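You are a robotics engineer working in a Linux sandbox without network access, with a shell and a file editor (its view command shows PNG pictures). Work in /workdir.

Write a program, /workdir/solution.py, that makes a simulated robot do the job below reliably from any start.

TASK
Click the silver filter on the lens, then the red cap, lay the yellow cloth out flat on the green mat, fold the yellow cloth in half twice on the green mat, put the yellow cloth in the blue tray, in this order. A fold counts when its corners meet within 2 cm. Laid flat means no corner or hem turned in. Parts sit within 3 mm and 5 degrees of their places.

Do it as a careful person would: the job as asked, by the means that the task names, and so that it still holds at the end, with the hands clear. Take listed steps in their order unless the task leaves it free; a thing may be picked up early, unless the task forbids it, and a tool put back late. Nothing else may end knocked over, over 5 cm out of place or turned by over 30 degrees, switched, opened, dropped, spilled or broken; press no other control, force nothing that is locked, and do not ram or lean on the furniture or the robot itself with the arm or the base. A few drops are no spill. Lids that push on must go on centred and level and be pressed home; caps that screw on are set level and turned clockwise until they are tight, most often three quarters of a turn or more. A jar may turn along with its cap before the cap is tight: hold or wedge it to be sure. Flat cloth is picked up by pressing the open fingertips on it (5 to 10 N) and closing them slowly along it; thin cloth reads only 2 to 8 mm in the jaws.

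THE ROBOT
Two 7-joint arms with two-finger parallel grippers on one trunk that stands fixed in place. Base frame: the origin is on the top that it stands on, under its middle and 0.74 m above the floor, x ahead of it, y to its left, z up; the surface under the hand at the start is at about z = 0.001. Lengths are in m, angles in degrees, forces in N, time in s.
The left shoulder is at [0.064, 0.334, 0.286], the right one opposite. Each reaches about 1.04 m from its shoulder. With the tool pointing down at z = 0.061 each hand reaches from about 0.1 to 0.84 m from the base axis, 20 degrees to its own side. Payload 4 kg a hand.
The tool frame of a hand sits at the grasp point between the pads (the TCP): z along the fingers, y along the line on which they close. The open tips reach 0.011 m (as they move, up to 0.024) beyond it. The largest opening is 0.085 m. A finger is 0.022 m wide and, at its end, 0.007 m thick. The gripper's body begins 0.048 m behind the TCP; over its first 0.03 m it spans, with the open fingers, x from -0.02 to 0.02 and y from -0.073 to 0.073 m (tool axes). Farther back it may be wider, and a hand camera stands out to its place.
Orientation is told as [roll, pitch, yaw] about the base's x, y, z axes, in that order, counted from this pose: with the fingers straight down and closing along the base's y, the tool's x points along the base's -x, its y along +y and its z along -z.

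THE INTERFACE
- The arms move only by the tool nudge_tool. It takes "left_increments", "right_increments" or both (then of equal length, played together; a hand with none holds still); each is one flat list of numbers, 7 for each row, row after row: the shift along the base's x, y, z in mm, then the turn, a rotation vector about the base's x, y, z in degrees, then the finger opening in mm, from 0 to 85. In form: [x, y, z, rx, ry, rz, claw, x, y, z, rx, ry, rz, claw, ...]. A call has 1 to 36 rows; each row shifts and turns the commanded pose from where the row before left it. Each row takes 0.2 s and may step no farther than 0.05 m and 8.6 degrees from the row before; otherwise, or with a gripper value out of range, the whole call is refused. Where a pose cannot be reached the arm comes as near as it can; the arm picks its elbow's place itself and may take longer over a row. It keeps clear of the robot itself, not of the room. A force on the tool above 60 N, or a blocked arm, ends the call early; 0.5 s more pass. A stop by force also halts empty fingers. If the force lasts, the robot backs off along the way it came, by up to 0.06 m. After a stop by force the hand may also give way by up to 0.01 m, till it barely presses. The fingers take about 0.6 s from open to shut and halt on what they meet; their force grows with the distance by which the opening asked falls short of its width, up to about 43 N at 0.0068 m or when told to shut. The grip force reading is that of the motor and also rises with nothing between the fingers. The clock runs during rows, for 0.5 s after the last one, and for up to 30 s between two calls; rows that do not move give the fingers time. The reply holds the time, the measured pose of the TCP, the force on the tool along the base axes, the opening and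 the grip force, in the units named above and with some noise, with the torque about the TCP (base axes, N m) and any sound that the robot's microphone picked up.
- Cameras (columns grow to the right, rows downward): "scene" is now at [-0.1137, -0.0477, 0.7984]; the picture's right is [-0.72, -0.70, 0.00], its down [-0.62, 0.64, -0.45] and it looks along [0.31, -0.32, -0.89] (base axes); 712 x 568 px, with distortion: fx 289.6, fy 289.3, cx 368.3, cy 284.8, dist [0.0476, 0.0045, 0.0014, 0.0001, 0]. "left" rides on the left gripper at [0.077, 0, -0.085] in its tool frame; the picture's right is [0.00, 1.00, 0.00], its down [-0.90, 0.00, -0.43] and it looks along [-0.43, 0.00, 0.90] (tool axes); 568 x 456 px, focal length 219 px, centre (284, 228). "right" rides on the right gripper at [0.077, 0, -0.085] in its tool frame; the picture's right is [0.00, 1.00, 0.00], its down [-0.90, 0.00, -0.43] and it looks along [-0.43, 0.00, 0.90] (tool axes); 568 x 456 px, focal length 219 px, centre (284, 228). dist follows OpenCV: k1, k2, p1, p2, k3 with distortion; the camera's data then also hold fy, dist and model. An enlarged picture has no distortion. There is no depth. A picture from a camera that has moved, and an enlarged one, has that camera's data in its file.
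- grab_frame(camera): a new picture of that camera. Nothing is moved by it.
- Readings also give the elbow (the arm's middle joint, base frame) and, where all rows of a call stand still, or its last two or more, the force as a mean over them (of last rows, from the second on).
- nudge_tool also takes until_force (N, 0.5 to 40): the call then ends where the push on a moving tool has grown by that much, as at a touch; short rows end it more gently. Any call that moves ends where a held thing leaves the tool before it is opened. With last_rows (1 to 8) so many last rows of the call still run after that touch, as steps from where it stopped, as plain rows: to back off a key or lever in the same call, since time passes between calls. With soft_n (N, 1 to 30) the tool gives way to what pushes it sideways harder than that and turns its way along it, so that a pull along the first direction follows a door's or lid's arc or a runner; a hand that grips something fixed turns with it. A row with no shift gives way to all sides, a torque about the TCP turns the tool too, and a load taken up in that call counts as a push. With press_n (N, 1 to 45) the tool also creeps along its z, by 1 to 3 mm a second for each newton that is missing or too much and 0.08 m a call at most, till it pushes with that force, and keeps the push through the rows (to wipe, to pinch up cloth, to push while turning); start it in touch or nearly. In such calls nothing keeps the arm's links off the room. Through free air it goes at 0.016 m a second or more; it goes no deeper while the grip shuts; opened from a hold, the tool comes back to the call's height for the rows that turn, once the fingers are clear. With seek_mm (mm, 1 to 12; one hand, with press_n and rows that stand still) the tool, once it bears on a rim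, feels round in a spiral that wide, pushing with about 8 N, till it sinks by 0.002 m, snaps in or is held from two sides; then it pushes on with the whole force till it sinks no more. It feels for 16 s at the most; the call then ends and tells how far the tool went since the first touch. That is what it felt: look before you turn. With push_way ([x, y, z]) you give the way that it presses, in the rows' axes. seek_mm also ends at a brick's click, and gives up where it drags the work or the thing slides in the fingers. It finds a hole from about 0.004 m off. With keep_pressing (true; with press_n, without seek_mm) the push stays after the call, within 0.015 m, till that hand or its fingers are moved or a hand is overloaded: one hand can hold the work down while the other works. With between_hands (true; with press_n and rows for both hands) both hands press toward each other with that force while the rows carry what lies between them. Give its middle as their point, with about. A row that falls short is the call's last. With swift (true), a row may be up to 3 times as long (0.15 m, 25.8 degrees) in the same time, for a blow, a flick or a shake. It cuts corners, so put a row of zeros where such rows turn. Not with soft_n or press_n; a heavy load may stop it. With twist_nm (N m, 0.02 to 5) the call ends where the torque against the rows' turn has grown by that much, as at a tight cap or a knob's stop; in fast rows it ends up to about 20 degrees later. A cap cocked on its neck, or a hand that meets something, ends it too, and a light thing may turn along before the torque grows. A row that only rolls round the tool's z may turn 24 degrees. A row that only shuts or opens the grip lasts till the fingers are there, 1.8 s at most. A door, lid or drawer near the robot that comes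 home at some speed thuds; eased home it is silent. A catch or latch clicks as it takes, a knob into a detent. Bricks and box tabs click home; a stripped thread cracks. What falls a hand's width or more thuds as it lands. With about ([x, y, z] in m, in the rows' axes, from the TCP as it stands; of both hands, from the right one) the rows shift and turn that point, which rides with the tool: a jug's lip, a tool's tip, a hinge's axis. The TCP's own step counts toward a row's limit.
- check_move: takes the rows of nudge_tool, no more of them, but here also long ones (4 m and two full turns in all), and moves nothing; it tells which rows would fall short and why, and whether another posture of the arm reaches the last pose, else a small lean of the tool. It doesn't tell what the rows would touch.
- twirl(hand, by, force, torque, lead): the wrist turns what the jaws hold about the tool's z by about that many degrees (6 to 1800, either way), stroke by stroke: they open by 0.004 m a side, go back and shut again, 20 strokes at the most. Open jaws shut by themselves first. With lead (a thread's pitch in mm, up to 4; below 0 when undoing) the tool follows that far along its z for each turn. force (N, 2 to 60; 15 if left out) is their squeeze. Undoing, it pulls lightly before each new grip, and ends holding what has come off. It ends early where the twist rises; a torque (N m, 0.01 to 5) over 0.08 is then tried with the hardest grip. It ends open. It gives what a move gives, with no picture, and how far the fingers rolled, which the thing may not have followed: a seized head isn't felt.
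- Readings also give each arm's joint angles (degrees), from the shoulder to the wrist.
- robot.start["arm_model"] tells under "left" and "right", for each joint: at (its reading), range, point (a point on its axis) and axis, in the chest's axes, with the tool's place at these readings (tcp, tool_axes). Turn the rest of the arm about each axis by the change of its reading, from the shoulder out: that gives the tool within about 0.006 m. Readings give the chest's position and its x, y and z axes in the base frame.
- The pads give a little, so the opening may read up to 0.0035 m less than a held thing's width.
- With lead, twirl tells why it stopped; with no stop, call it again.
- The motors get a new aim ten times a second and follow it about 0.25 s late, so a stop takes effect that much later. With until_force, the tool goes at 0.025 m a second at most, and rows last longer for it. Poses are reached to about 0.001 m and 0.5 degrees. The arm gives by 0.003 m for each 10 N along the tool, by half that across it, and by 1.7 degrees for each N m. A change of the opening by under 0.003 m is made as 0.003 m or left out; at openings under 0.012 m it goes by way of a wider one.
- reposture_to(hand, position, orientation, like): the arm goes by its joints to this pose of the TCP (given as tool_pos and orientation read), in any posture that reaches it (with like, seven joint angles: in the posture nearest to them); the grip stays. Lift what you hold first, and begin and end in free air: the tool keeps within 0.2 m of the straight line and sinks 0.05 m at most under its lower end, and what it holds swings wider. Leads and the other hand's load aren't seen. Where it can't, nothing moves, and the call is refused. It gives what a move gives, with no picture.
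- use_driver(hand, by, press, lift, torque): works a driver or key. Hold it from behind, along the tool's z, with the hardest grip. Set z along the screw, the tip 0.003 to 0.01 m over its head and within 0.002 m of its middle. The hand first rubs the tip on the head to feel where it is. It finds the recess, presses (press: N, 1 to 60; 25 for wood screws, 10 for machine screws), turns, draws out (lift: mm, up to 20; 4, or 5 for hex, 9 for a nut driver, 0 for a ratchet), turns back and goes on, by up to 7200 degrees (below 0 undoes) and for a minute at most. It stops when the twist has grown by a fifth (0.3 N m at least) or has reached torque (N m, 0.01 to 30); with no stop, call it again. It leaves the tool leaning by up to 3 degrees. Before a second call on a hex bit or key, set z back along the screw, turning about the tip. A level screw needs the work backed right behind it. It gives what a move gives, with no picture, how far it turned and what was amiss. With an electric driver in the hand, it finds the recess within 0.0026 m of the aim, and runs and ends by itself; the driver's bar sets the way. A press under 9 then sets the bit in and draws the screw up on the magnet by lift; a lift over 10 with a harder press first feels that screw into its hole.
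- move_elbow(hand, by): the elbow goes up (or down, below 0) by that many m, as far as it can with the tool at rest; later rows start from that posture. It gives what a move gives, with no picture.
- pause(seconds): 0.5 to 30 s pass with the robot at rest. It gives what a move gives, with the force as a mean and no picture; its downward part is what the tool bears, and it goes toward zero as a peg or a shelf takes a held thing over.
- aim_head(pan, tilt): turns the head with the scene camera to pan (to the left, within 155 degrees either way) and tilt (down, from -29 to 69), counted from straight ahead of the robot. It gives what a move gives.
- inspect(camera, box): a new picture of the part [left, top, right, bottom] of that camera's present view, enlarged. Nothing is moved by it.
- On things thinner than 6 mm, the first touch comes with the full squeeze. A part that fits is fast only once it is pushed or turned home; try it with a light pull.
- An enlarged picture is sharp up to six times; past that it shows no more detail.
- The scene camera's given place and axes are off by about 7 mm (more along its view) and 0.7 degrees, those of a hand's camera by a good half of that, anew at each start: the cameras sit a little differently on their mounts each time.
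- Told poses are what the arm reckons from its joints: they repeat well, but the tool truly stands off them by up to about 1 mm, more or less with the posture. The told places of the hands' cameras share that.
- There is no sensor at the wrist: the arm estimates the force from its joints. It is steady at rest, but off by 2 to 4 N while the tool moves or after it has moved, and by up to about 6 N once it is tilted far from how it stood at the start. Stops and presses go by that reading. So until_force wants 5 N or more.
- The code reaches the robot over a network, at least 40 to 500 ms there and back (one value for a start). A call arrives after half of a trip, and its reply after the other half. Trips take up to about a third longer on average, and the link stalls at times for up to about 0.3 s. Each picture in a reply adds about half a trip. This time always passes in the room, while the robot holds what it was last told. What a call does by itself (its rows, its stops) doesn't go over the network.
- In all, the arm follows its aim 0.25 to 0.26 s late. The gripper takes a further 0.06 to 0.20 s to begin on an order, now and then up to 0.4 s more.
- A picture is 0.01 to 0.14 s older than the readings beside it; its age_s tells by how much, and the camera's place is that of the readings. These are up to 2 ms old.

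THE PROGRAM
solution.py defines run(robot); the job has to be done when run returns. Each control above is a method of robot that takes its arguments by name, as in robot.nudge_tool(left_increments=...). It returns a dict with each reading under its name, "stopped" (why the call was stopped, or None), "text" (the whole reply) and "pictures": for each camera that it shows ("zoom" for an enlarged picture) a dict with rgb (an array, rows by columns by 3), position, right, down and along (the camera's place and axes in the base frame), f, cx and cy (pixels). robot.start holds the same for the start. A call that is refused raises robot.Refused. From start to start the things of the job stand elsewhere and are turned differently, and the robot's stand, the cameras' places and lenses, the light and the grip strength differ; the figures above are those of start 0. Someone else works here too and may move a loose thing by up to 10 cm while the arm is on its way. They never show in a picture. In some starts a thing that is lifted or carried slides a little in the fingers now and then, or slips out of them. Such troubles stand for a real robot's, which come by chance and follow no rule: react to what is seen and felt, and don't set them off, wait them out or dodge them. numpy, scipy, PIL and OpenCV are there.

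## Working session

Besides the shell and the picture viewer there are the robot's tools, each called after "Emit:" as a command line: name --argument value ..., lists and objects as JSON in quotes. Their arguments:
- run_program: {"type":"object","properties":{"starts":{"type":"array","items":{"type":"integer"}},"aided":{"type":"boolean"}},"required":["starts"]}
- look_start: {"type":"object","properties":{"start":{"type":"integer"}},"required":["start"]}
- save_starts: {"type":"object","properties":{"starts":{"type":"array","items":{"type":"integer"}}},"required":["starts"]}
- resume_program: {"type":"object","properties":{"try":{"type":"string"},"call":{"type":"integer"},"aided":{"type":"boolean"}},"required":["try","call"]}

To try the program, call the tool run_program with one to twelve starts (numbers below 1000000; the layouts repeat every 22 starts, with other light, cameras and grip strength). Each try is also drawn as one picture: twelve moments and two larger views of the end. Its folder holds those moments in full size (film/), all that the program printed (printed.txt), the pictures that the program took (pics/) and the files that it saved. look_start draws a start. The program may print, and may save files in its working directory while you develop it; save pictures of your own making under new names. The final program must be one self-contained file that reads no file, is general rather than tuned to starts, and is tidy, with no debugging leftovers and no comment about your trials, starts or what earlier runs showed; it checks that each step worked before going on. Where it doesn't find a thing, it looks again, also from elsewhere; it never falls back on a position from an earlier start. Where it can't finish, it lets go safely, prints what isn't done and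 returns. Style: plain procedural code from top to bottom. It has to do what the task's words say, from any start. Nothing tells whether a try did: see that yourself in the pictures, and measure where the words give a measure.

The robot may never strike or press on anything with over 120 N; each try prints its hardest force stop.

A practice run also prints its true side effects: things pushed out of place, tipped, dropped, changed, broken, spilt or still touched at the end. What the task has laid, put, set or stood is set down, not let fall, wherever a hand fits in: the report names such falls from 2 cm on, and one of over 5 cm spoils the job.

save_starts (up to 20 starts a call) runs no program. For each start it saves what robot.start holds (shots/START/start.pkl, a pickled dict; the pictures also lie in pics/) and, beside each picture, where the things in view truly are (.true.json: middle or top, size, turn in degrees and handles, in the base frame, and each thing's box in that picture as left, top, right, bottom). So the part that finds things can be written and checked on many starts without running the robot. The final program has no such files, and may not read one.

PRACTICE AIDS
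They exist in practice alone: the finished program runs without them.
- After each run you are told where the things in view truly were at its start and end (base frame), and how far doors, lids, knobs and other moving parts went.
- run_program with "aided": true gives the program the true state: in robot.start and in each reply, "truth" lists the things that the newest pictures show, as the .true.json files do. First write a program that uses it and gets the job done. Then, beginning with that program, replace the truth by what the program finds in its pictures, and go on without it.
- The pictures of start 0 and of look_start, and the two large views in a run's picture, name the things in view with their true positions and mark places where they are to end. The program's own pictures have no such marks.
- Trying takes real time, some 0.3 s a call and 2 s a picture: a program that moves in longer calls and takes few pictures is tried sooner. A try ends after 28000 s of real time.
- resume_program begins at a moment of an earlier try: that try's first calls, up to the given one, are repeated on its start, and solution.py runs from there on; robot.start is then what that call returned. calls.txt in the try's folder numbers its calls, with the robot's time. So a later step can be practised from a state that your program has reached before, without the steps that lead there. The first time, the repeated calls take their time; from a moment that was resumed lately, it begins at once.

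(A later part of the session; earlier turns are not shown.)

View /workdir/my/m.png

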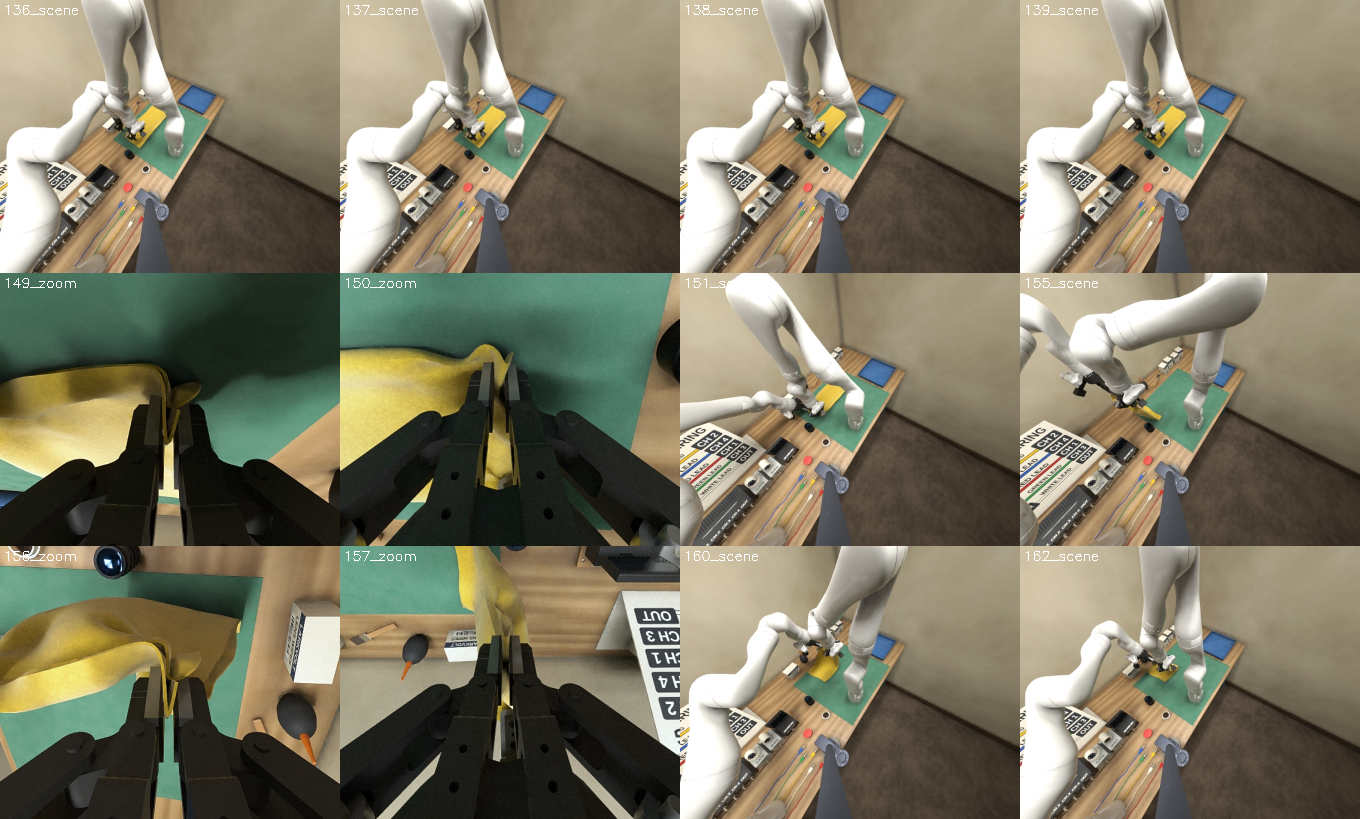

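```bash
cd /workdir; wc -l src/*; cat dev/mk.sh; cat src/e_cloth.py
```

```text
  185 src/a_motion.py
  182 src/b_camera.py
  329 src/c_parts.py
  175 src/d_cloth_vision.py
  404 src/e_cloth.py
   67 src/f_main.py
 1342 total
#!/bin/bash
# mk.sh [experiment [run whose state is embedded]] : builds solution.py
cd /workdir
if [ -z "$1" ]; then cat src/*.py > solution.py; else cat src/*.py dev/dbg.py dev/$1.py > solution.py; fi
if [ -n "$2" ]; then python3 -c "
import zlib,base64,glob
print('STATE =', base64.b64encode(zlib.compress(open(glob.glob('runs/$2/**/state.pkl', recursive=True)[0],'rb').read())))" >> solution.py; fi
if [ -n "$3" ]; then echo "$3" >> solution.py; fi
python3 -m py_compile solution.py


# ---------------------------------------------------------------- holding the cloth

SHEAR = 0.0
LAYER = 0.85      # the cloth's thickness under the fingertips, in mm
NO_WAY = np.zeros(2)


def surroundings():
    """What the hands must not meet while they work on the mat and over the tray."""
    points = bench['clutter']
    points = points[(outside(bench['mat'], points[:, :2]) > 0.02) & (outside(bench['tray'], points[:, :2]) > 0.02)]
    stack = column([*bench['lens'], 0], [*bench['lens'], STACK_TOP['cap']], 0.025)
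    behind_tray = bench['tray'][1] + np.sign(bench['tray'][1] - bench['mat'][1]) * (bench['tray'][4] / 2 + 0.03)
    wall = np.mgrid[-0.2:0.6:0.015, 0:1, 0:0.6:0.015].reshape(3, -1).T + [0, behind_tray, 0]
    return cKDTree(np.vstack([robot_surfaces(), points, stack, wall]))


def plan_pinches(spots, later=()):
    """A cost and poses for pinching at each hand's spot: a place, the way that the jaws close, and its slack in degrees.

    `later` lists goals, as for `guide`, whose yaws count from these poses."""
    obstacles = surroundings()
    options = {}
    for hand, (place, inward, slack) in spots.items():
        found = []
        for off in np.arange(-slack, slack + 1, 10):
            for yaw in (heading(inward) + off + 90, heading(inward) + off - 90):
                poses = [wound(hand, [*place, 0.002, yaw, *(lean * unit(yaw))]) for lean in range(-36, 37, 3)]
                costs = [crowding(hand, [pose, at_height(pose, 0.1)], obstacles) + (length(pose[4:]) / 20) ** 2 for pose in poses]
                best = np.argmin(costs)
                extra = (off / 30) ** 2 + ((poses[best][3] - azimuth(hand, poses[best]) - 180) / 180) ** 8
                for goal in later:
                    wanted = {hand: np.array([*goal[hand][:3], poses[best][3] + goal[hand][3], 0, 0])}
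                    there = eased(wanted, wanted, obstacles)[hand]
                    extra += crowding(hand, [there], obstacles) + (length(there - wanted[hand]) / 30) ** 2
                found += [(costs[i] + extra, poses[i]) for i in range(best % 2, len(poses), 2)]
        options[hand] = sorted(found, key=lambda option: option[0])[:20]
    choices = [dict(zip(spots, choice)) for choice in product(*options.values())]
    plans = [{hand: pose for hand, (_, pose) in choice.items()} for choice in choices]
    costs = [sum(cost for cost, _ in choice.values()) + 3 * np.sum(strains(plan, obstacles) ** 2) for choice, plan in zip(choices, plans)]
    return min(costs), plans[np.argmin(costs)]


def hem_spot(outline, place, across, bite):
    """The spot for taking all layers of the hem at this place: `bite` inside it, the way that `across` leads."""
    offsets = outline - place
    under_fingers = (np.abs(offsets @ unit(heading(across) + 90)) < 0.012) & (np.abs(offsets @ across) < 0.04)
    return place + (min(offsets[under_fingers] @ across, default=0) + bite) * across, across, 0


def jaw_way(pose, inward, width, layers=0):
    """Poses that shut the jaws step by step on the pose, the inner finger standing still on the cloth.

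    The hand tilts so that the outer finger scrapes along the mat, under the lowest layer."""
    widths = [*np.linspace(width, 12, int(np.ceil((width - 12) / 7)) + 1), 0]
    tilts = np.degrees(np.arcsin(layers * LAYER / (np.maximum(widths, 12) + 7)))
    return [gripping(pose + [*(-inward * width / 2000), -tip_shortfall(width), 0, *(tilt * inward)], width)
            for width, tilt in zip(widths, tilts)]


def holds_cloth(hand, least=0.001):
    return opening[hand] == 0 and least < readings[hand + '_gripper_width'] < 0.025


def apart(poses):
    """The poses, drawn away from each other if the hands would be close."""
    if len(poses) < 2:
        return poses
    between = (poses['left'] - poses['right'])[:2]
    extra = max(0.3 - length(between), 0) / 2 * direction(between)
    return {'right': shifted(poses['right'], -extra), 'left': shifted(poses['left'], extra)}


def hover(poses):
    """Brings the hands over their poses, and makes sure that the cloth still lies as it did."""
    for hand in HANDS:
        if hand not in poses or hand == 'left' and len(poses) == 2:
            park(hand)
    high = apart({hand: backed_off(pose, 0.17) for hand, pose in poses.items()})
    for hand, pose in eased(high, high, surroundings()).items():
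        rise(hand)
        swing(hand, pose)
    move({hand: [gripping(backed_off(pose, 0.07), 48)] for hand, pose in poses.items()})
    if cloth_has_moved():
        raise Trouble('the cloth has been moved')


def pinch(poses, inwards, width, layers=1):
    """Presses the open fingertips on the cloth and closes them along it; a hand that misses tries again, harder."""
    hover({hand: shifted(pose, -inwards[hand] * width / 2000) for hand, pose in poses.items()})
    hands = list(poses)
    for attempt in range(3):
        ways = {hand: jaw_way(shifted(poses[hand], z=0.002 + 0.001 * layers), inwards[hand], width, layers) for hand in hands}
        move({hand: [way[0] + [0, 0, z, 0, 0, 0, 0] for z in (0.03, 0.012, 0.006, 0)] for hand, way in ways.items()})
        move({hand: way[:1] * 3 + way + way[-1:] for hand, way in ways.items()},
             press_n=8 + layers + 2 * attempt, push_way=[0, 0, -1])
        hands = [hand for hand in hands if not holds_cloth(hand, 0.0018)]
        if not hands:
            return
        let_go({hand: inwards[hand] for hand in hands}, width, 0.02, press_n=4, push_way=[0, 0, -1])
    raise Trouble('the fingers did not catch the cloth')


def let_go(inwards, width=46, lift=0.08, **options):
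    ways = {hand: jaw_way(where(hand), inward, width)[::-1] for hand, inward in inwards.items()}
    move({hand: way[:1] * 3 + way + way[-1:] for hand, way in ways.items()}, **options)
    guide([{hand: shifted(where(hand), z=lift)[:4] for hand in inwards}], 0.04)


def guide(goals, step=0.016, **options):
    """Takes the hands through the goals: for each hand its fingertips' place, its yaw and, if given, its opening."""
    obstacles = surroundings()
    poses = {hand: where(hand) for hand in goals[0]}
    last, ways = dict(poses), {hand: [] for hand in poses}
    for goal in goals:
        ends = {hand: np.array([*goal[hand][:4], 0, 0], float) for hand in goal}
        count = int(max(length((ends[hand] - last[hand])[:3]) for hand in goal) / 0.06) + 1
        for part in np.arange(1, count + 1) / count:
            wanted = {hand: (last[hand] + part * (ends[hand] - last[hand])) * [1, 1, 1, 1, 0, 0] for hand in goal}
            poses = eased(wanted, poses, obstacles)
            for hand in ways:
                ways[hand].append(np.append(poses[hand], goal[hand][4:]))
        last = ends
    return move(ways, step, **options)


def carry(goals, step=0.016, **options):
    if not (guide(goals, step, **options) or options) or not all(holds_cloth(hand) for hand in goals[0]):
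        raise Trouble('the cloth has slipped from the fingers')


def abreast(middle, z, half, yaws, *width):
    """A goal for both hands, the left one `half` from the middle and the right one opposite."""
    return {hand: [*(middle + sign * half), z, yaws[hand], *width] for hand, sign in zip(HANDS, (-1, 1))}


def held_line():
    """The middle between the hands, the way from there to the left one, and their yaws."""
    right, left = (where(hand) for hand in HANDS)
    return (right[:2] + left[:2]) / 2, (left[:2] - right[:2]) / 2, {'right': right[3], 'left': left[3]}


def clear_hands():
    """Both hands rise, and the left one draws back toward its side."""
    poses = {hand: at_height(where(hand), max(where(hand)[2], 0.18)) for hand in HANDS}
    aside = {'right': poses['right'], 'left': shifted(poses['left'], (0, np.clip(0.1 - poses['left'][1], 0, 0.15)))}
    guide([{hand: pose[:4] for hand, pose in goal.items()} for goal in (poses, aside)], 0.04)


def put_cloth_down():
    """After a mishap: the hands set down what they still hold, from high up on a slant, so that it does not heap."""
    holding = [hand for hand in HANDS if holds_cloth(hand)]
    if holding and where(holding[0])[2] > 0.09:
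        middle, half, yaws = held_line()
        across = unit(heading(half) + 90)
        to_centre = np.array([bench['far'] - SIDE / 2, bench['lane']]) - middle
        guide([abreast(middle + (across @ to_centre + np.copysign(0.12, across @ to_centre)) * across, 0.04, half, yaws)])
    if holding:
        move({hand: [at_height(where(hand), 0.015)] for hand in holding}, 0.02, until_force=10)
    move({hand: [gripping(where(hand), max(opening[hand], 40))] for hand in HANDS})
    clear_hands()


# ---------------------------------------------------------------- laying the cloth flat

NEAREST = 0.074      # how near to the camera mast the cloth can hang
# The held hem's way, as distance ahead and height: the cloth comes to hang free, and the mat combs its other hem forward.
COMBING = [(-0.15, 0.2), (0, 0.34), (-0.005, 0.29), (-0.09, 0.247), (-0.233, 0.17)]


def choose_workplace():
    """Where the cloth is to lie: its far hem, and its middle along y, straight ahead of what stands on the mat."""
    mat = bench['mat']
    lane = min((0.0, FOOT['right'][1], FOOT['left'][1]), key=lambda y: abs(y - mat[1]))
    edge = mat[0] + mat[3] / 2
    room = (mat[4] - SIDE) / 2 - 0.03
    away = np.sign(mat[1] - bench['lens'][1])
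    lane = away * max(away * lane, away * bench['lens'][1] + SIDE / 2 + 0.08)
    bench.update(lane=np.clip(lane, mat[1] - room, mat[1] + room), far=np.clip(NEAREST + SIDE, edge - 0.02, edge - 0.005))


def tip_pairs(outline, spent):
    """Pairs of tips for the right and the left hand, those first that look most like the ends of one hem.

    With each comes whether it is the clean far hem of a cloth that lies well open. Pairs near `spent` places rank lower."""
    pairs = []
    for right, left in permutations(tips_of(outline), 2):
        across = left[0] - right[0]
        turn, span = wrapped(90 - heading(across)), length(across)
        if span > 0.16 and abs(turn) < 100:
            far = area_of(outline) > 0.55 and abs(turn) < 45 and unit(-turn) @ (right[0] - outline.mean(axis=0)) > 0.06
            ready = far and 0.315 < span < 0.365 and all(
                tip[3] and abs(wrapped(heading(tip[1]) + turn - way)) < 22 for tip, way in ((right, 135), (left, 225)))
            cost = (((span - 0.34) / (0.03 if span > 0.34 else 0.05)) ** 2 + (turn / 70) ** 2 - 4 * far - 3 * ready
                    + sum((max(tip[2] - 90, 0) / 17) ** 2 - 3 * tip[3] for tip in (right, left))
                    + 4 * max(sum(np.linalg.norm(places - [right[0], left[0]], axis=1).max() < 0.09 for places in spent) - 1, 0))
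            pairs.append((cost, {'right': right, 'left': left}, ready))
    return [pair[1:] for pair in sorted(pairs, key=lambda pair: pair[0])]


def grip_at(hand, outline, tip, toward):
    """How the hand takes the cloth at a tip: a clean corner by the hem that leads `toward` the other hand, else from above.

    Gives the spot, and how much of the hem the grip gives up."""
    place, inward, _, clean = tip
    along, across = sorted((unit(heading(inward) + bend) for bend in (45, -45)), key=lambda hem: -hem @ toward)
    grips = [(hem_spot(outline, place + 0.028 * along, across, 0.032), 0.028)] if clean else []
    grips += [((place + depth * inward, inward, 40), 0.7 * depth + 0.002) for depth in (0.038, 0.07, 0.095)]
    return next((grip for grip in grips if plan_pinches({hand: grip[0]})[0] < 4), grips[-1])


def hem_ways(spots):
    """The way into the cloth for each hand that takes a hem; a spot with slack is pinched from above."""
    return {hand: NO_WAY if slack else inward for hand, (_, inward, slack) in spots.items()}


def squared(angle, line):
    """The angle, turned by the least amount that lays it along a line of this heading."""
    return angle + wrapped(2 * (line - angle)) / 2


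def lay_along(track, outline, tips):
    """Takes the cloth at two tips, stretches it and carries it through the track's x and z; tells whether they were in reach."""
    across = direction(tips['left'][0] - tips['right'][0])
    spots, turns, taut = {}, {}, SIDE
    for hand, sign in zip(HANDS, (1, -1)):
        spots[hand], inset = grip_at(hand, outline, tips[hand], sign * across)
        turns[hand] = wrapped(90 - squared(heading(across), heading(spots[hand][1]) + 90))
        taut -= inset

    def goals(width, yaws):
        return [abreast(np.array([x, bench['lane']]), z, np.array([0, width / 2]), yaws) for x, z in track]

    cost, poses = plan_pinches(spots, goals(taut, turns)[1::len(track) - 2])
    if cost > 20:
        return False
    pinch(poses, hem_ways(spots), 44)
    middle, half, yaws = held_line()
    carry([abreast(middle, 0.08, half, yaws)])
    if length(half) < taut / 2:
        carry([abreast(middle, 0.08, direction(half) * taut / 2, yaws)], 0.003, until_force=7)
    carry(goals(2 * length(held_line()[1]) - 0.004, {hand: squared(yaws[hand] + turns[hand], 90) for hand in HANDS}))
    return True


def open_further(outline, spent, laid_out, from_above):
    """Lifts the cloth by two tips till it hangs free and lays it down again; tells whether it was laid out for good.

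    A cloth that is ready for it, and was not just laid out, is laid away from the robot. Else it is laid toward the robot,
    on a way that is shallow at first, so that the mat combs the two free corners out to the far side."""
    far, near = bench['far'], max(bench['far'] - SIDE, NEAREST)
    away = [(0.3, 0.3), (near, 0.36), (near, 0.335), (far - 0.045, 0.04), (far - 0.025, 0.012), (far - 0.025, 0.005)]
    toward = [(far + 0.015 + ahead, z) for ahead, z in COMBING] + [(max(far - 0.315, 0.125), 0.015)]
    for tips, ready in tip_pairs(outline, spent[-7:])[:6]:
        if from_above and not ready:
            tips = {hand: (*tip[:3], False) for hand, tip in tips.items()}
        spent.append(np.array([tips[hand][0] for hand in HANDS]))
        if ready and not laid_out and lay_along(away, outline, tips):
            spent.clear()
            let_go(dict.fromkeys(HANDS, unit(180)))
            return True
        if lay_along(toward, outline, tips):
            spent[-1:] = [np.array([where(hand)[:2] for hand in HANDS])] * 2
            let_go(dict.fromkeys(HANDS, NO_WAY), 48, press_n=4, push_way=[0, 0, -1])
            return False
        spent.pop()
    return untwist(outline)


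def untwist(outline):
    """One hand lifts the cloth by a tip till it hangs free, and draws it across the mat."""
    away = np.sign(bench['mat'][1] - bench['lens'][1])
    hand = min(HANDS, key=lambda hand: abs(bench['mat'][1] + 0.15 * away - FOOT[hand][1]))
    for tip in sorted(tips_of(outline), key=lambda tip: tip[2] - 40 * tip[3]):
        spots = {hand: grip_at(hand, outline, tip, tip[1])[0]}
        cost, poses = plan_pinches(spots)
        if cost < 10:
            pinch(poses, hem_ways(spots), 44)
            start = where(hand)
            track = [(0, 0.48), (-0.17, 0.48), (-0.17, 0.43), (-0.04, 0.35), (0.14, 0.21), (0.22, 0.015)]
            goals = [at_height(start, 0.1)[:4]]
            for aside, z in track:
                pose = placed(at_height(start, z), (bench['far'] - 0.17, bench['mat'][1] + away * aside))
                goals.append([*pose[:3], azimuth(hand, pose) + np.clip(start[3] - azimuth(hand, start), 60, 300)])
            carry([{hand: goal} for goal in goals], 0.02)
            let_go({hand: NO_WAY}, 48, press_n=4, push_way=[0, 0, -1])
            return False
    raise Trouble("the cloth's corners are out of reach")


# ---------------------------------------------------------------- folding

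def follow(origin, way, steps):
    """Goals that take the held hem, square to `way`, through steps of distance ahead, height and, if given, opening."""
    _, half, yaws = held_line()
    half = length(half) * direction(half - (half @ way) * way)
    yaws = {hand: squared(yaw, heading(half)) for hand, yaw in yaws.items()}
    return [abreast(origin + ahead * way, z, half, yaws, *width) for ahead, z, *width in steps]


def see_free_hem(origin, way, span, again, tolerance):
    """The right and the left corner of the free half, which is laid out toward `origin`, and the left one's flaw.

    While they are amiss by more than the tolerance, that half is laid anew along `again`."""
    across = unit(squared(heading(held_line()[1]), heading(way) + 90))
    for tries in range(4):
        carry(follow(origin, way, [(-0.225, 0.135), (-0.15, 0.105)]))
        (right, right_flaw), (left, left_flaw) = (see_corner(hand, origin + sign * span / 2 * across, way + sign * across)
                                                  for hand, sign in zip(HANDS, (-1, 1)))
        flaw = max(length(right_flaw), length(left_flaw), span - length(left - right), abs((left - right) @ way) / 2)
        if flaw < tolerance + 0.002 * tries or tries == 3:
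            return right, left, left_flaw
        carry(follow(origin, way, again))


def lay_hem(middle, hem, way, overhang):
    """Lays the held hem down at this place, along `hem`, and pats it flat; it reaches beyond the fingers by the overhang."""
    way = direction(way - (way @ direction(hem)) * direction(hem))
    landing = middle - overhang * way
    carry(follow(landing, way, [(-0.07, 0.085), (-0.015, 0.03), (0, 0.017)]))
    let_go(dict.fromkeys(HANDS, -way), 1000 * overhang + 25, 0.03)
    guide(follow(landing, way, [(overhang - 0.012, z, 6) for z in (0.042, 0.042, 0.042, 0.016, 0.004, 0.004, 0.045)]), 0.006)
    clear_hands()


def fold_once(outline):
    """Lifts the cloth by its far hem, lays the free half down with its hem at the far side, and the held half back over it."""
    origin = np.array([min(bench['far'] - 0.005, 0.445), bench['lane']])
    right, left = quadrangle(outline)[1:3]
    tips = {hand: (corner, unit(heading(left - right) + bend), 90, True) for hand, corner, bend in zip(HANDS, (right, left), (45, 135))}
    if not lay_along([(origin[0] + ahead, z) for ahead, z in COMBING], outline, tips):
        raise Trouble("the cloth's corners are out of reach")
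    right, left, _ = see_free_hem(origin, unit(0), SIDE, [(-0.1, 0.3)] + COMBING[1:], 0.014)
    lay_hem((right + left) / 2 + [0, np.copysign(SHEAR, bench['tray'][1] - bench['lane'])], left - right, unit(0), 0.024)


def fold_again(outline):
    """Folds the strip by its end away from the tray. The other end is rolled over on the mat, so that its layers do not part."""
    side = np.sign(bench['lane'] - bench['tray'][1])
    near, far = quadrangle(outline)[[3, 2] if side > 0 else [0, 1]]
    origin, span, along = (near + far) / 2, length(far - near), direction(far - near)
    way = side * unit(heading(along) + 90)
    spots = {hand: hem_spot(outline, place, -way, 0.044) for hand, place in zip(HANDS, (near + 0.028 * along, far - 0.017 * along))}
    cost, poses = plan_pinches(spots)
    if cost > 40:
        raise Trouble("the cloth's corners are out of reach")
    # A deep bite takes both layers evenly. The hands' tilt keeps the wrists where they were planned.
    pinch({hand: shifted(pose, -0.03 * way) for hand, pose in poses.items()}, hem_ways(spots), 79, 2)
    rolling = [(0.06, 0.265), (-0.015, 0.267), (-0.095, 0.25), (-0.235, 0.16)]
    carry(follow(origin, way, [(-0.1, 0.03), (-0.15, 0.19)] + rolling))
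    right, left, lower = see_free_hem(origin, way, span, [(-0.13, 0.315), (-0.1, 0.27)] + rolling, 0.03)
    # The hem goes midway between the corners of the two free layers. A lower one that does not show falls a little short.
    left = left + (lower if 0.005 < length(lower) < 0.05 else -0.01 * way) / 2
    lay_hem(left - (length(held_line()[1]) + 0.01) * direction(left - right), left - right, way, 0.044)


# ---------------------------------------------------------------- into the tray

def drag_track(start, pointing, tray, hand):
    """Goals that draw the folded cloth by a corner along a diagonal of the tray; the hand turns as the cloth does."""
    toward = np.sign(tray[1] - start[1])
    if tray[0] + 0.18 < bench['far']:
        way = [(0.13, -0.13), (-0.069, 0.069)]
    else:      # No room beyond the tray: the cloth comes in from the near side.
        way = [(-0.1, -0.16), (-0.1, -0.05), (0.056, 0.078)]
    corners = [start] + [tray[:2] + x * unit(tray[2]) + toward * y * unit(tray[2] + 90) for x, y in way]
    end = corners[-1]
    goals, turn, tail = [], 0.0, start - 0.155 * pointing
    for place in np.vstack([np.linspace(a, b, int(length(b - a) / 0.04) + 2)[1:] for a, b in zip(corners, corners[1:])]):
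        turn += wrapped(heading(place - tail) - heading(pointing))
        pointing = direction(place - tail)
        tail = place - 0.155 * pointing
        goals.append({hand: [*place, min(0.055, 0.02 + length(place - start) / 5, 0.012 + length(place - end) * 0.6), turn]})
    return goals


def lies_in_tray():
    tray, pic = see_tray()
    outline = cloth_outline([pic], tray[:2], TRAY_RIM_Z)
    return outline is not None and outside(tray, outline).max() < 0.002


def into_tray(outline):
    """Pinches the tip where the two folds cross and draws the cloth over the rim, so that its layers stay on each other."""
    tray = see_tray()[0]
    hand = min(HANDS, key=lambda hand: abs(length(tray[:2] - FOOT[hand]) - 0.55))
    tip, *beside = quadrangle(outline)[[0, 1, 3] if tray[1] < bench['lane'] else [3, 2, 0]]
    inward = direction(sum(direction(corner - tip) for corner in beside))
    place = tip + 0.024 * inward
    goals = drag_track(place, -inward, tray, hand)
    cost, poses = plan_pinches({hand: (place, unit(heading(inward) + 90), 0)}, goals[2::4] + goals[-1:])
    if cost > 40:
        raise Trouble('the cloth or the tray is out of reach')
    pinch(poses, {hand: NO_WAY}, 85)
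    if length(where(other(hand))[:2] - tray[:2]) < 0.3:
        swing(other(hand), PARKED[other(hand)] + [0.29, 0, 0.12, 0, 30, 0])
    yaw = where(hand)[3]
    carry([{hand: [*goal[hand][:3], yaw + goal[hand][3]]} for goal in goals], 0.02)
    # The fingers let go, and pat the tip's ridge flat.
    x, y, _, yaw = where(hand)[:4]
    steps = [(3, 0), (3, 12), (3, 30), (50, 30), (50, 6), (50, 6), (50, 6), (5, 6), (60, 6)]
    guide([{hand: [x, y, TRAY_FLOOR_Z + z / 1000, yaw, width]} for z, width in steps], 0.009)
```

```bash
cd /workdir; cat src/a_motion.py; cat src/f_main.py; cat dev/q49.py; cat dev/x.sh
```

```text
"""Click the filter and the cap on the lens, lay the cloth flat, fold it twice and put it in the tray.

A hand's pose is [x, y, z, yaw, lean x, lean y]: the place of the shut fingertips, the turn about the
vertical (0: closing along y) and the way that the fingers lean from straight down, in degrees.
"""
from itertools import permutations, product

import cv2
import numpy as np
from scipy.optimize import least_squares
from scipy.spatial import cKDTree
from scipy.spatial.transform import Rotation

HANDS = ('right', 'left')
FOOT = {'right': np.array([0.06, -0.33]), 'left': np.array([0.06, 0.33])}
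SHOULDER_Z, UPPER_ARM, FOREARM, WRIST_TO_TIP, TCP_TO_TIP = 0.286, 0.421, 0.314, 0.334, 0.024
DOWN = np.diag([-1.0, 1.0, -1.0])
UP = np.array([0.0, 0.0, 1.0])

robot = None
readings = {}
opening = {}


class Trouble(Exception):
    """A step went wrong."""


# ---------------------------------------------------------------- geometry

def unit(degrees):
    return np.array([np.cos(np.radians(degrees)), np.sin(np.radians(degrees))])


def heading(v):
    return float(np.degrees(np.arctan2(v[1], v[0])))


def length(v):
    return float(np.linalg.norm(v))


def direction(v):
    return np.asarray(v, float) / max(length(v), 1e-9)


def wrapped(degrees):
    return (degrees + 180) % 360 - 180


def other(hand):
    return HANDS[1 - HANDS.index(hand)]


def tool_axes(pose):
    lean, spin = (cv2.Rodrigues(np.radians(turn))[0] for turn in ([pose[5], -pose[4], 0.0], [0.0, 0.0, pose[3]]))
    return lean @ spin @ DOWN


def shifted(pose, xy=(0, 0), z=0.0):
    return pose + [xy[0], xy[1], z, 0, 0, 0]


def at_height(pose, z):
    return shifted(pose, z=z - pose[2])


def tip_shortfall(width):
    """How much higher the fingertips stand at this opening (mm) than when shut, in m."""
    return 0.057 * (0.9947 - np.sqrt(1 - ((width / 2 - 5.86) / 57) ** 2))


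# ---------------------------------------------------------------- the arms

def arm_points(hand, pose):
    """Shoulder, elbow and wrist for this pose with the elbow up, and by how much it overtaxes the joints."""
    fingers = tool_axes(pose)[:, 2]
    shoulder = np.array([*FOOT[hand], SHOULDER_Z])
    wrist = pose[:3] - WRIST_TO_TIP * fingers
    span = length(wrist - shoulder)
    along = (wrist - shoulder) / span
    reach = np.clip((UPPER_ARM ** 2 - FOREARM ** 2 + span ** 2) / (2 * span), 0, UPPER_ARM)
    elbow = shoulder + reach * along + np.sqrt(UPPER_ARM ** 2 - reach ** 2) * direction(UP - along[2] * along)
    bend = np.degrees(np.arccos(np.clip(direction(wrist - elbow) @ fingers, -1, 1)))
    spin = pose[3] - heading(along)
    excess = np.maximum([(0.254 - span) / 0.004, (span - 0.71) / 0.002, (bend - 108) / 2,
                         (0.17 - length((wrist - shoulder)[:2])) / 0.005, (abs(spin - 180) - 170) / 1.5], 0)
    return shoulder, elbow, wrist, excess


def azimuth(hand, pose):
    return heading(pose[:2] - WRIST_TO_TIP * tool_axes(pose)[:2, 2] - FOOT[hand])


def wound(hand, pose):
    """The same pose with its yaw counted within the travel of the last joint."""
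    pose = np.array(pose, float)
    pose[3] -= 360 * np.floor((pose[3] - azimuth(hand, pose)) / 360)
    return pose


def where(hand):
    axes = Rotation.from_euler('xyz', readings[hand + '_orientation'], degrees=True).as_matrix() @ DOWN
    fingers = axes[:, 2]
    lean = direction(fingers[:2]) * np.degrees(np.arccos(np.clip(-fingers[2], -1, 1)))
    pose = np.array([*(np.array(readings[hand + '_tool_pos']) + TCP_TO_TIP * fingers), 0, *lean])
    spin = tool_axes(pose).T @ axes
    last_joint = readings[hand + '_joint angles'][6] * (1 if hand == 'right' else -1)
    about = azimuth(hand, pose) + 180 + last_joint
    pose[3] = about + wrapped(heading([spin[1, 1], spin[0, 1]]) - about)
    return pose


def note(reply):
    readings.update(reply)
    return reply


def rows_through(ways, step, turn=8.0):
    """Rows that take the hands in step through their lists of poses; a seventh number sets the opening."""
    last = {hand: where(hand) for hand in ways}
    grip = dict(opening)
    rows = {hand: [] for hand in ways}
    for goals in zip(*ways.values()):
        count = 1
        for hand, goal in zip(ways, goals):
            change = goal[:6] - last[hand]
            swing = np.hypot(change[3], 1.2 * length(change[4:]))
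            count = max(count, np.ceil(length(change[:3]) / step), np.ceil(swing / turn))
        for hand, goal in zip(ways, goals):
            grip[hand] = goal[6] if len(goal) > 6 else grip[hand]
            poses = np.linspace(last[hand], goal[:6], int(count) + 1)
            for a, b in zip(poses, poses[1:]):
                before, after = tool_axes(a), tool_axes(b)
                shift = b[:3] - a[:3] - TCP_TO_TIP * (after - before)[:, 2]
                spin = Rotation.from_matrix(after @ before.T).as_rotvec(degrees=True)
                rows[hand].append([*(1000 * shift), *spin, grip[hand]])
            last[hand] = goal[:6]
    return rows


def keep_elbow_up(hand):
    if length(readings[hand + '_elbow'] - arm_points(hand, where(hand))[1]) > 0.08:
        note(robot.move_elbow(hand=hand, by=0.3))


def play(rows, **options):
    """Runs the rows; tells whether they all ran. In free moves the elbows, which tend to drift, are set right on the way."""
    count = len(next(iter(rows.values())))
    for part in np.array_split(np.arange(count), np.ceil(count / (36 if options else 14))):
        reply = note(robot.nudge_tool(**{hand + '_increments': np.array(rows[hand], float)[part].ravel().tolist() for hand in rows},
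                                      **options))
        opening.update({hand: rows[hand][part[-1]][6] for hand in rows})
        if reply['stopped'] or 'out of reach' in reply['text']:
            return False
        for hand in rows if count > 8 and not options else ():
            keep_elbow_up(hand)
    return True


def move(ways, step=0.04, **options):
    return play(rows_through(ways, step), **options)


def gripping(pose, width):
    return np.append(pose[:6], width)


def elbow_up_joints(hand, pose):
    shoulder, elbow, wrist, _ = arm_points(hand, pose)
    turn = azimuth(hand, pose)
    upper, fore, fingers = (np.degrees(np.arctan2(v[:2] @ unit(turn), v[2])) % 360
                            for v in (elbow - shoulder, wrist - elbow, tool_axes(pose)[:, 2]))
    sign = 1 if hand == 'right' else -1
    spin = np.clip(pose[3] - turn - 180, -172, 172)
    return [float(v) for v in (sign * turn, wrapped(upper), 0, wrapped(fore - upper), 0, fingers - fore, sign * spin)]


def swing(hand, pose):
    """Through free air to the pose, with the elbow up."""
    axes = tool_axes(pose)
    note(robot.reposture_to(hand=hand, position=[float(v) for v in pose[:3] - TCP_TO_TIP * axes[:, 2]],
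                            orientation=[float(v) for v in Rotation.from_matrix(axes @ DOWN).as_euler('xyz', True)],
                            like=elbow_up_joints(hand, pose)))
    keep_elbow_up(hand)


# ---------------------------------------------------------------- the job

def fit_part(name):
    shunned = []
    for tries_left in reversed(range(7)):
        try:
            return click_on(name, shunned, half_hidden=tries_left < 5)
        except (Trouble, robot.Refused):
            if not tries_left:
                raise
            for hand in HANDS:
                rise(hand)
            survey()


def put_cloth_away(left_to_do):
    """Looks at the cloth and does what comes next, till it lies folded in the tray."""
    bench['tray'] = find_tray()
    choose_workplace()
    folds, laid_out = 0, False       # what the cloth should have had done to it by now
    spent, tangled = [], 0
    for round_ in range(24):
        try:
            outline = see_cloth()
            if folds == 2 and lies_folded(outline, 2):
                left_to_do[:] = STEPS[4:]
                into_tray(outline)
                if lies_in_tray():
                    return
            elif folds and lies_folded(outline, 1):
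                folds = 2
                fold_again(outline)
            elif lies_flat(outline, 0.035 + 0.002 * round_):
                left_to_do[:], folds, laid_out = STEPS[3:], 1, False
                fold_once(outline)
            else:
                left_to_do[:], folds = STEPS[2:], 0
                tangled = tangled + 1 if area_of(outline) < 0.4 else 0
                laid_out = untwist(outline) if tangled % 4 == 2 else open_further(outline, spent, laid_out, round_ % 3 == 0)
        except (Trouble, robot.Refused):
            laid_out = False
            put_cloth_down()
    raise Trouble('too many tries with the cloth')


STEPS = ['click the filter on the lens', 'click the cap on', 'lay the cloth flat', 'fold the cloth twice',
         'put the cloth in the tray']


def run(the_robot):
    global robot
    robot = the_robot
    note(robot.start)
    opening.update(dict.fromkeys(HANDS, 85))
    left_to_do = list(STEPS)
    try:
        survey()
        for name in ('filter', 'cap'):
            fit_part(name)
            left_to_do.pop(0)
        put_cloth_away(left_to_do)
    except (Trouble, robot.Refused) as trouble:
        print(f'Stopped, as {trouble}. Not done: {"; ".join(left_to_do)}.')
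    for hand in HANDS:
        rise(hand)
def free(tag):
    t = truth(robot.grab_frame(camera='scene'))
    if not t: return print(tag, None, end=' ')
    E = np.array(t['own_corners'])[IDX]
    print('%s:y%d z%d,%d(%d,%d)' % (tag, 1000 * (E[1, :2] - ORIGIN) @ WAY, *mm(E[:2, 2]), 1000 * (E[0, :2] - E[1, :2]) @ WAY, 1000 * (E[0, 0] - E[1, 0])), end=' ')
def order_corners():
    global IDX, WAY
    C = np.array(truth(robot.grab_frame(camera='scene'))['own_corners']); WAY = np.array([0, np.sign(bench['tray'][1] - bench['lane'])])
    k = np.argsort(-C[:, :2] @ WAY); a = sorted(k[:2], key=lambda i: C[i, 2]); other_end = lambda i: [j for j in k[2:] if (j - i) % 2][0]
    IDX = [a[1], a[0], other_end(a[0]), other_end(a[1])]
def held(tag):
    t = truth(robot.grab_frame(camera='scene')); E = np.array(t['own_corners'])[IDX]; h = where('left')
    print(tag, ' '.join('%d,%d,%d' % (1000 * (c[:2] - h[:2]) @ WAY, 1000 * (c[0] - h[0]), 1000 * (c[2] - h[2])) for c in E[[3, 2]]), [round(1e4 * readings[h + '_gripper_width']) for h in HANDS], end=' ')
def follow(origin, way, steps):
    _, half, yaws = held_line()
    half = length(half) * direction(half - (half @ way) * way)
    yaws = {hand: yaw + wrapped(4 * (heading(half) - yaw)) / 4 for hand, yaw in yaws.items()}
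    return [abreast(origin + ahead * way, z, half, yaws, *width) for ahead, z, *width in steps]
def run(r):
    global ORIGIN, WAY
    begin(r); restore_any(); order_corners()
    P = dict(bite=46, open=54, d=30, jz=285, ox=28, z=16, pat=12); P.update(OPTS); print(OPTS)
    globals()['cloth_has_moved'] = lambda: False
    near, far, out = np.array([0.277, -0.209]), np.array([0.449, -0.224]), unit(-1)
    C = np.array(truth(robot.grab_frame(camera='scene'))['own_corners'])[IDX]
    out = direction(C[1, :2] - C[2, :2]); out = unit(heading(out) + 90); way = unit(heading(out) + 90); along = direction(far - near); hw = unit(heading(along) + 90)
    spots = {'right': (near + 0.028 * along - 0.046 * hw, -hw, 0), 'left': (far - P['d'] / 1000 * way - P['bite'] / 1000 * out, -out, 0)}
    cost, poses = plan_pinches({h: (s[0] - 0.015 * s[1], *s[1:]) for h, s in spots.items()})
    poses = {h: placed(p, spots[h][0]) for h, p in poses.items()}; print(round(cost, 1), [rp(p) for p in poses.values()])
    origin = (poses['left'] + poses['right'])[:2] / 2 + 0.046 * way; ORIGIN, WAY = origin, way
    pinch(poses, hem_ways(spots), P['open'], 2)
    shot = lambda: [picture('left', where('left')[:3], 2), picture('right', where('left')[:3] - [0, 0, 0.03], 1.5)]
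    shot(); held('pinched'); print()
    z = P['jz'] / 1000
    carry(follow(origin, way, [(-0.07, 0.04), (-0.15, 0.2), (0.06, z)])); free('J1'); shot(); print(rp(where('left')), rp(where('right')))
    carry(follow(origin, way, [(-0.015, z + 0.002), (-0.1, z - 0.015), (-0.25, 0.18)])); free('J2')
    carry(follow(origin, way, [(-0.225, 0.135), (-0.15, 0.105)])); held('held'); picture('right'); picture('left')
    C = np.array(truth(robot.grab_frame(camera='scene'))['own_corners'])[IDX]; e = C[:2, :2].mean(0)
    landing = e - P['d'] / 1000 * way - (P['ox'] / 1000 + length(held_line()[1])) * out
    def all4(tag):
        C = np.array(truth(robot.grab_frame(camera='scene'))['own_corners'])[IDX]
        print('\n', tag, ' '.join('%d,%d,%d' % (1000 * (c[:2] - e) @ way, 1000 * (c[:2] - e) @ out, 1000 * c[2]) for c in C), end=' '); picture('left', [*e, 0], 2)
    carry(follow(landing, way, [(-0.07, 0.085), (-0.015, 0.03), (0, P['z'] / 1000)]))
    all4('landed'); print(rp(where('left')), rp(where('right')), end=''); outs = {'right': way, 'left': out}
    here = {h: where(h) for h in HANDS}
    let_go({h: -v for h, v in outs.items()}, lift=0.025); all4('released')
    guide([{h: [*(here[h][:2] + P['pat'] / 1000 * outs[h]), z, here[h][3], 6] for h in HANDS} for z in (0.035, 0.035, 0.035, 0.016, 0.004, 0.004, 0.05)], 0.006); all4('patted')
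    print(); clear_hands(); look_down(0.3, bench['lane'] + 0.05)
#!/bin/bash
cd /workdir; dev/mk.sh q49 "" "OPTS = dict($2)"; python3 dev/states.py $1; date +%T
```

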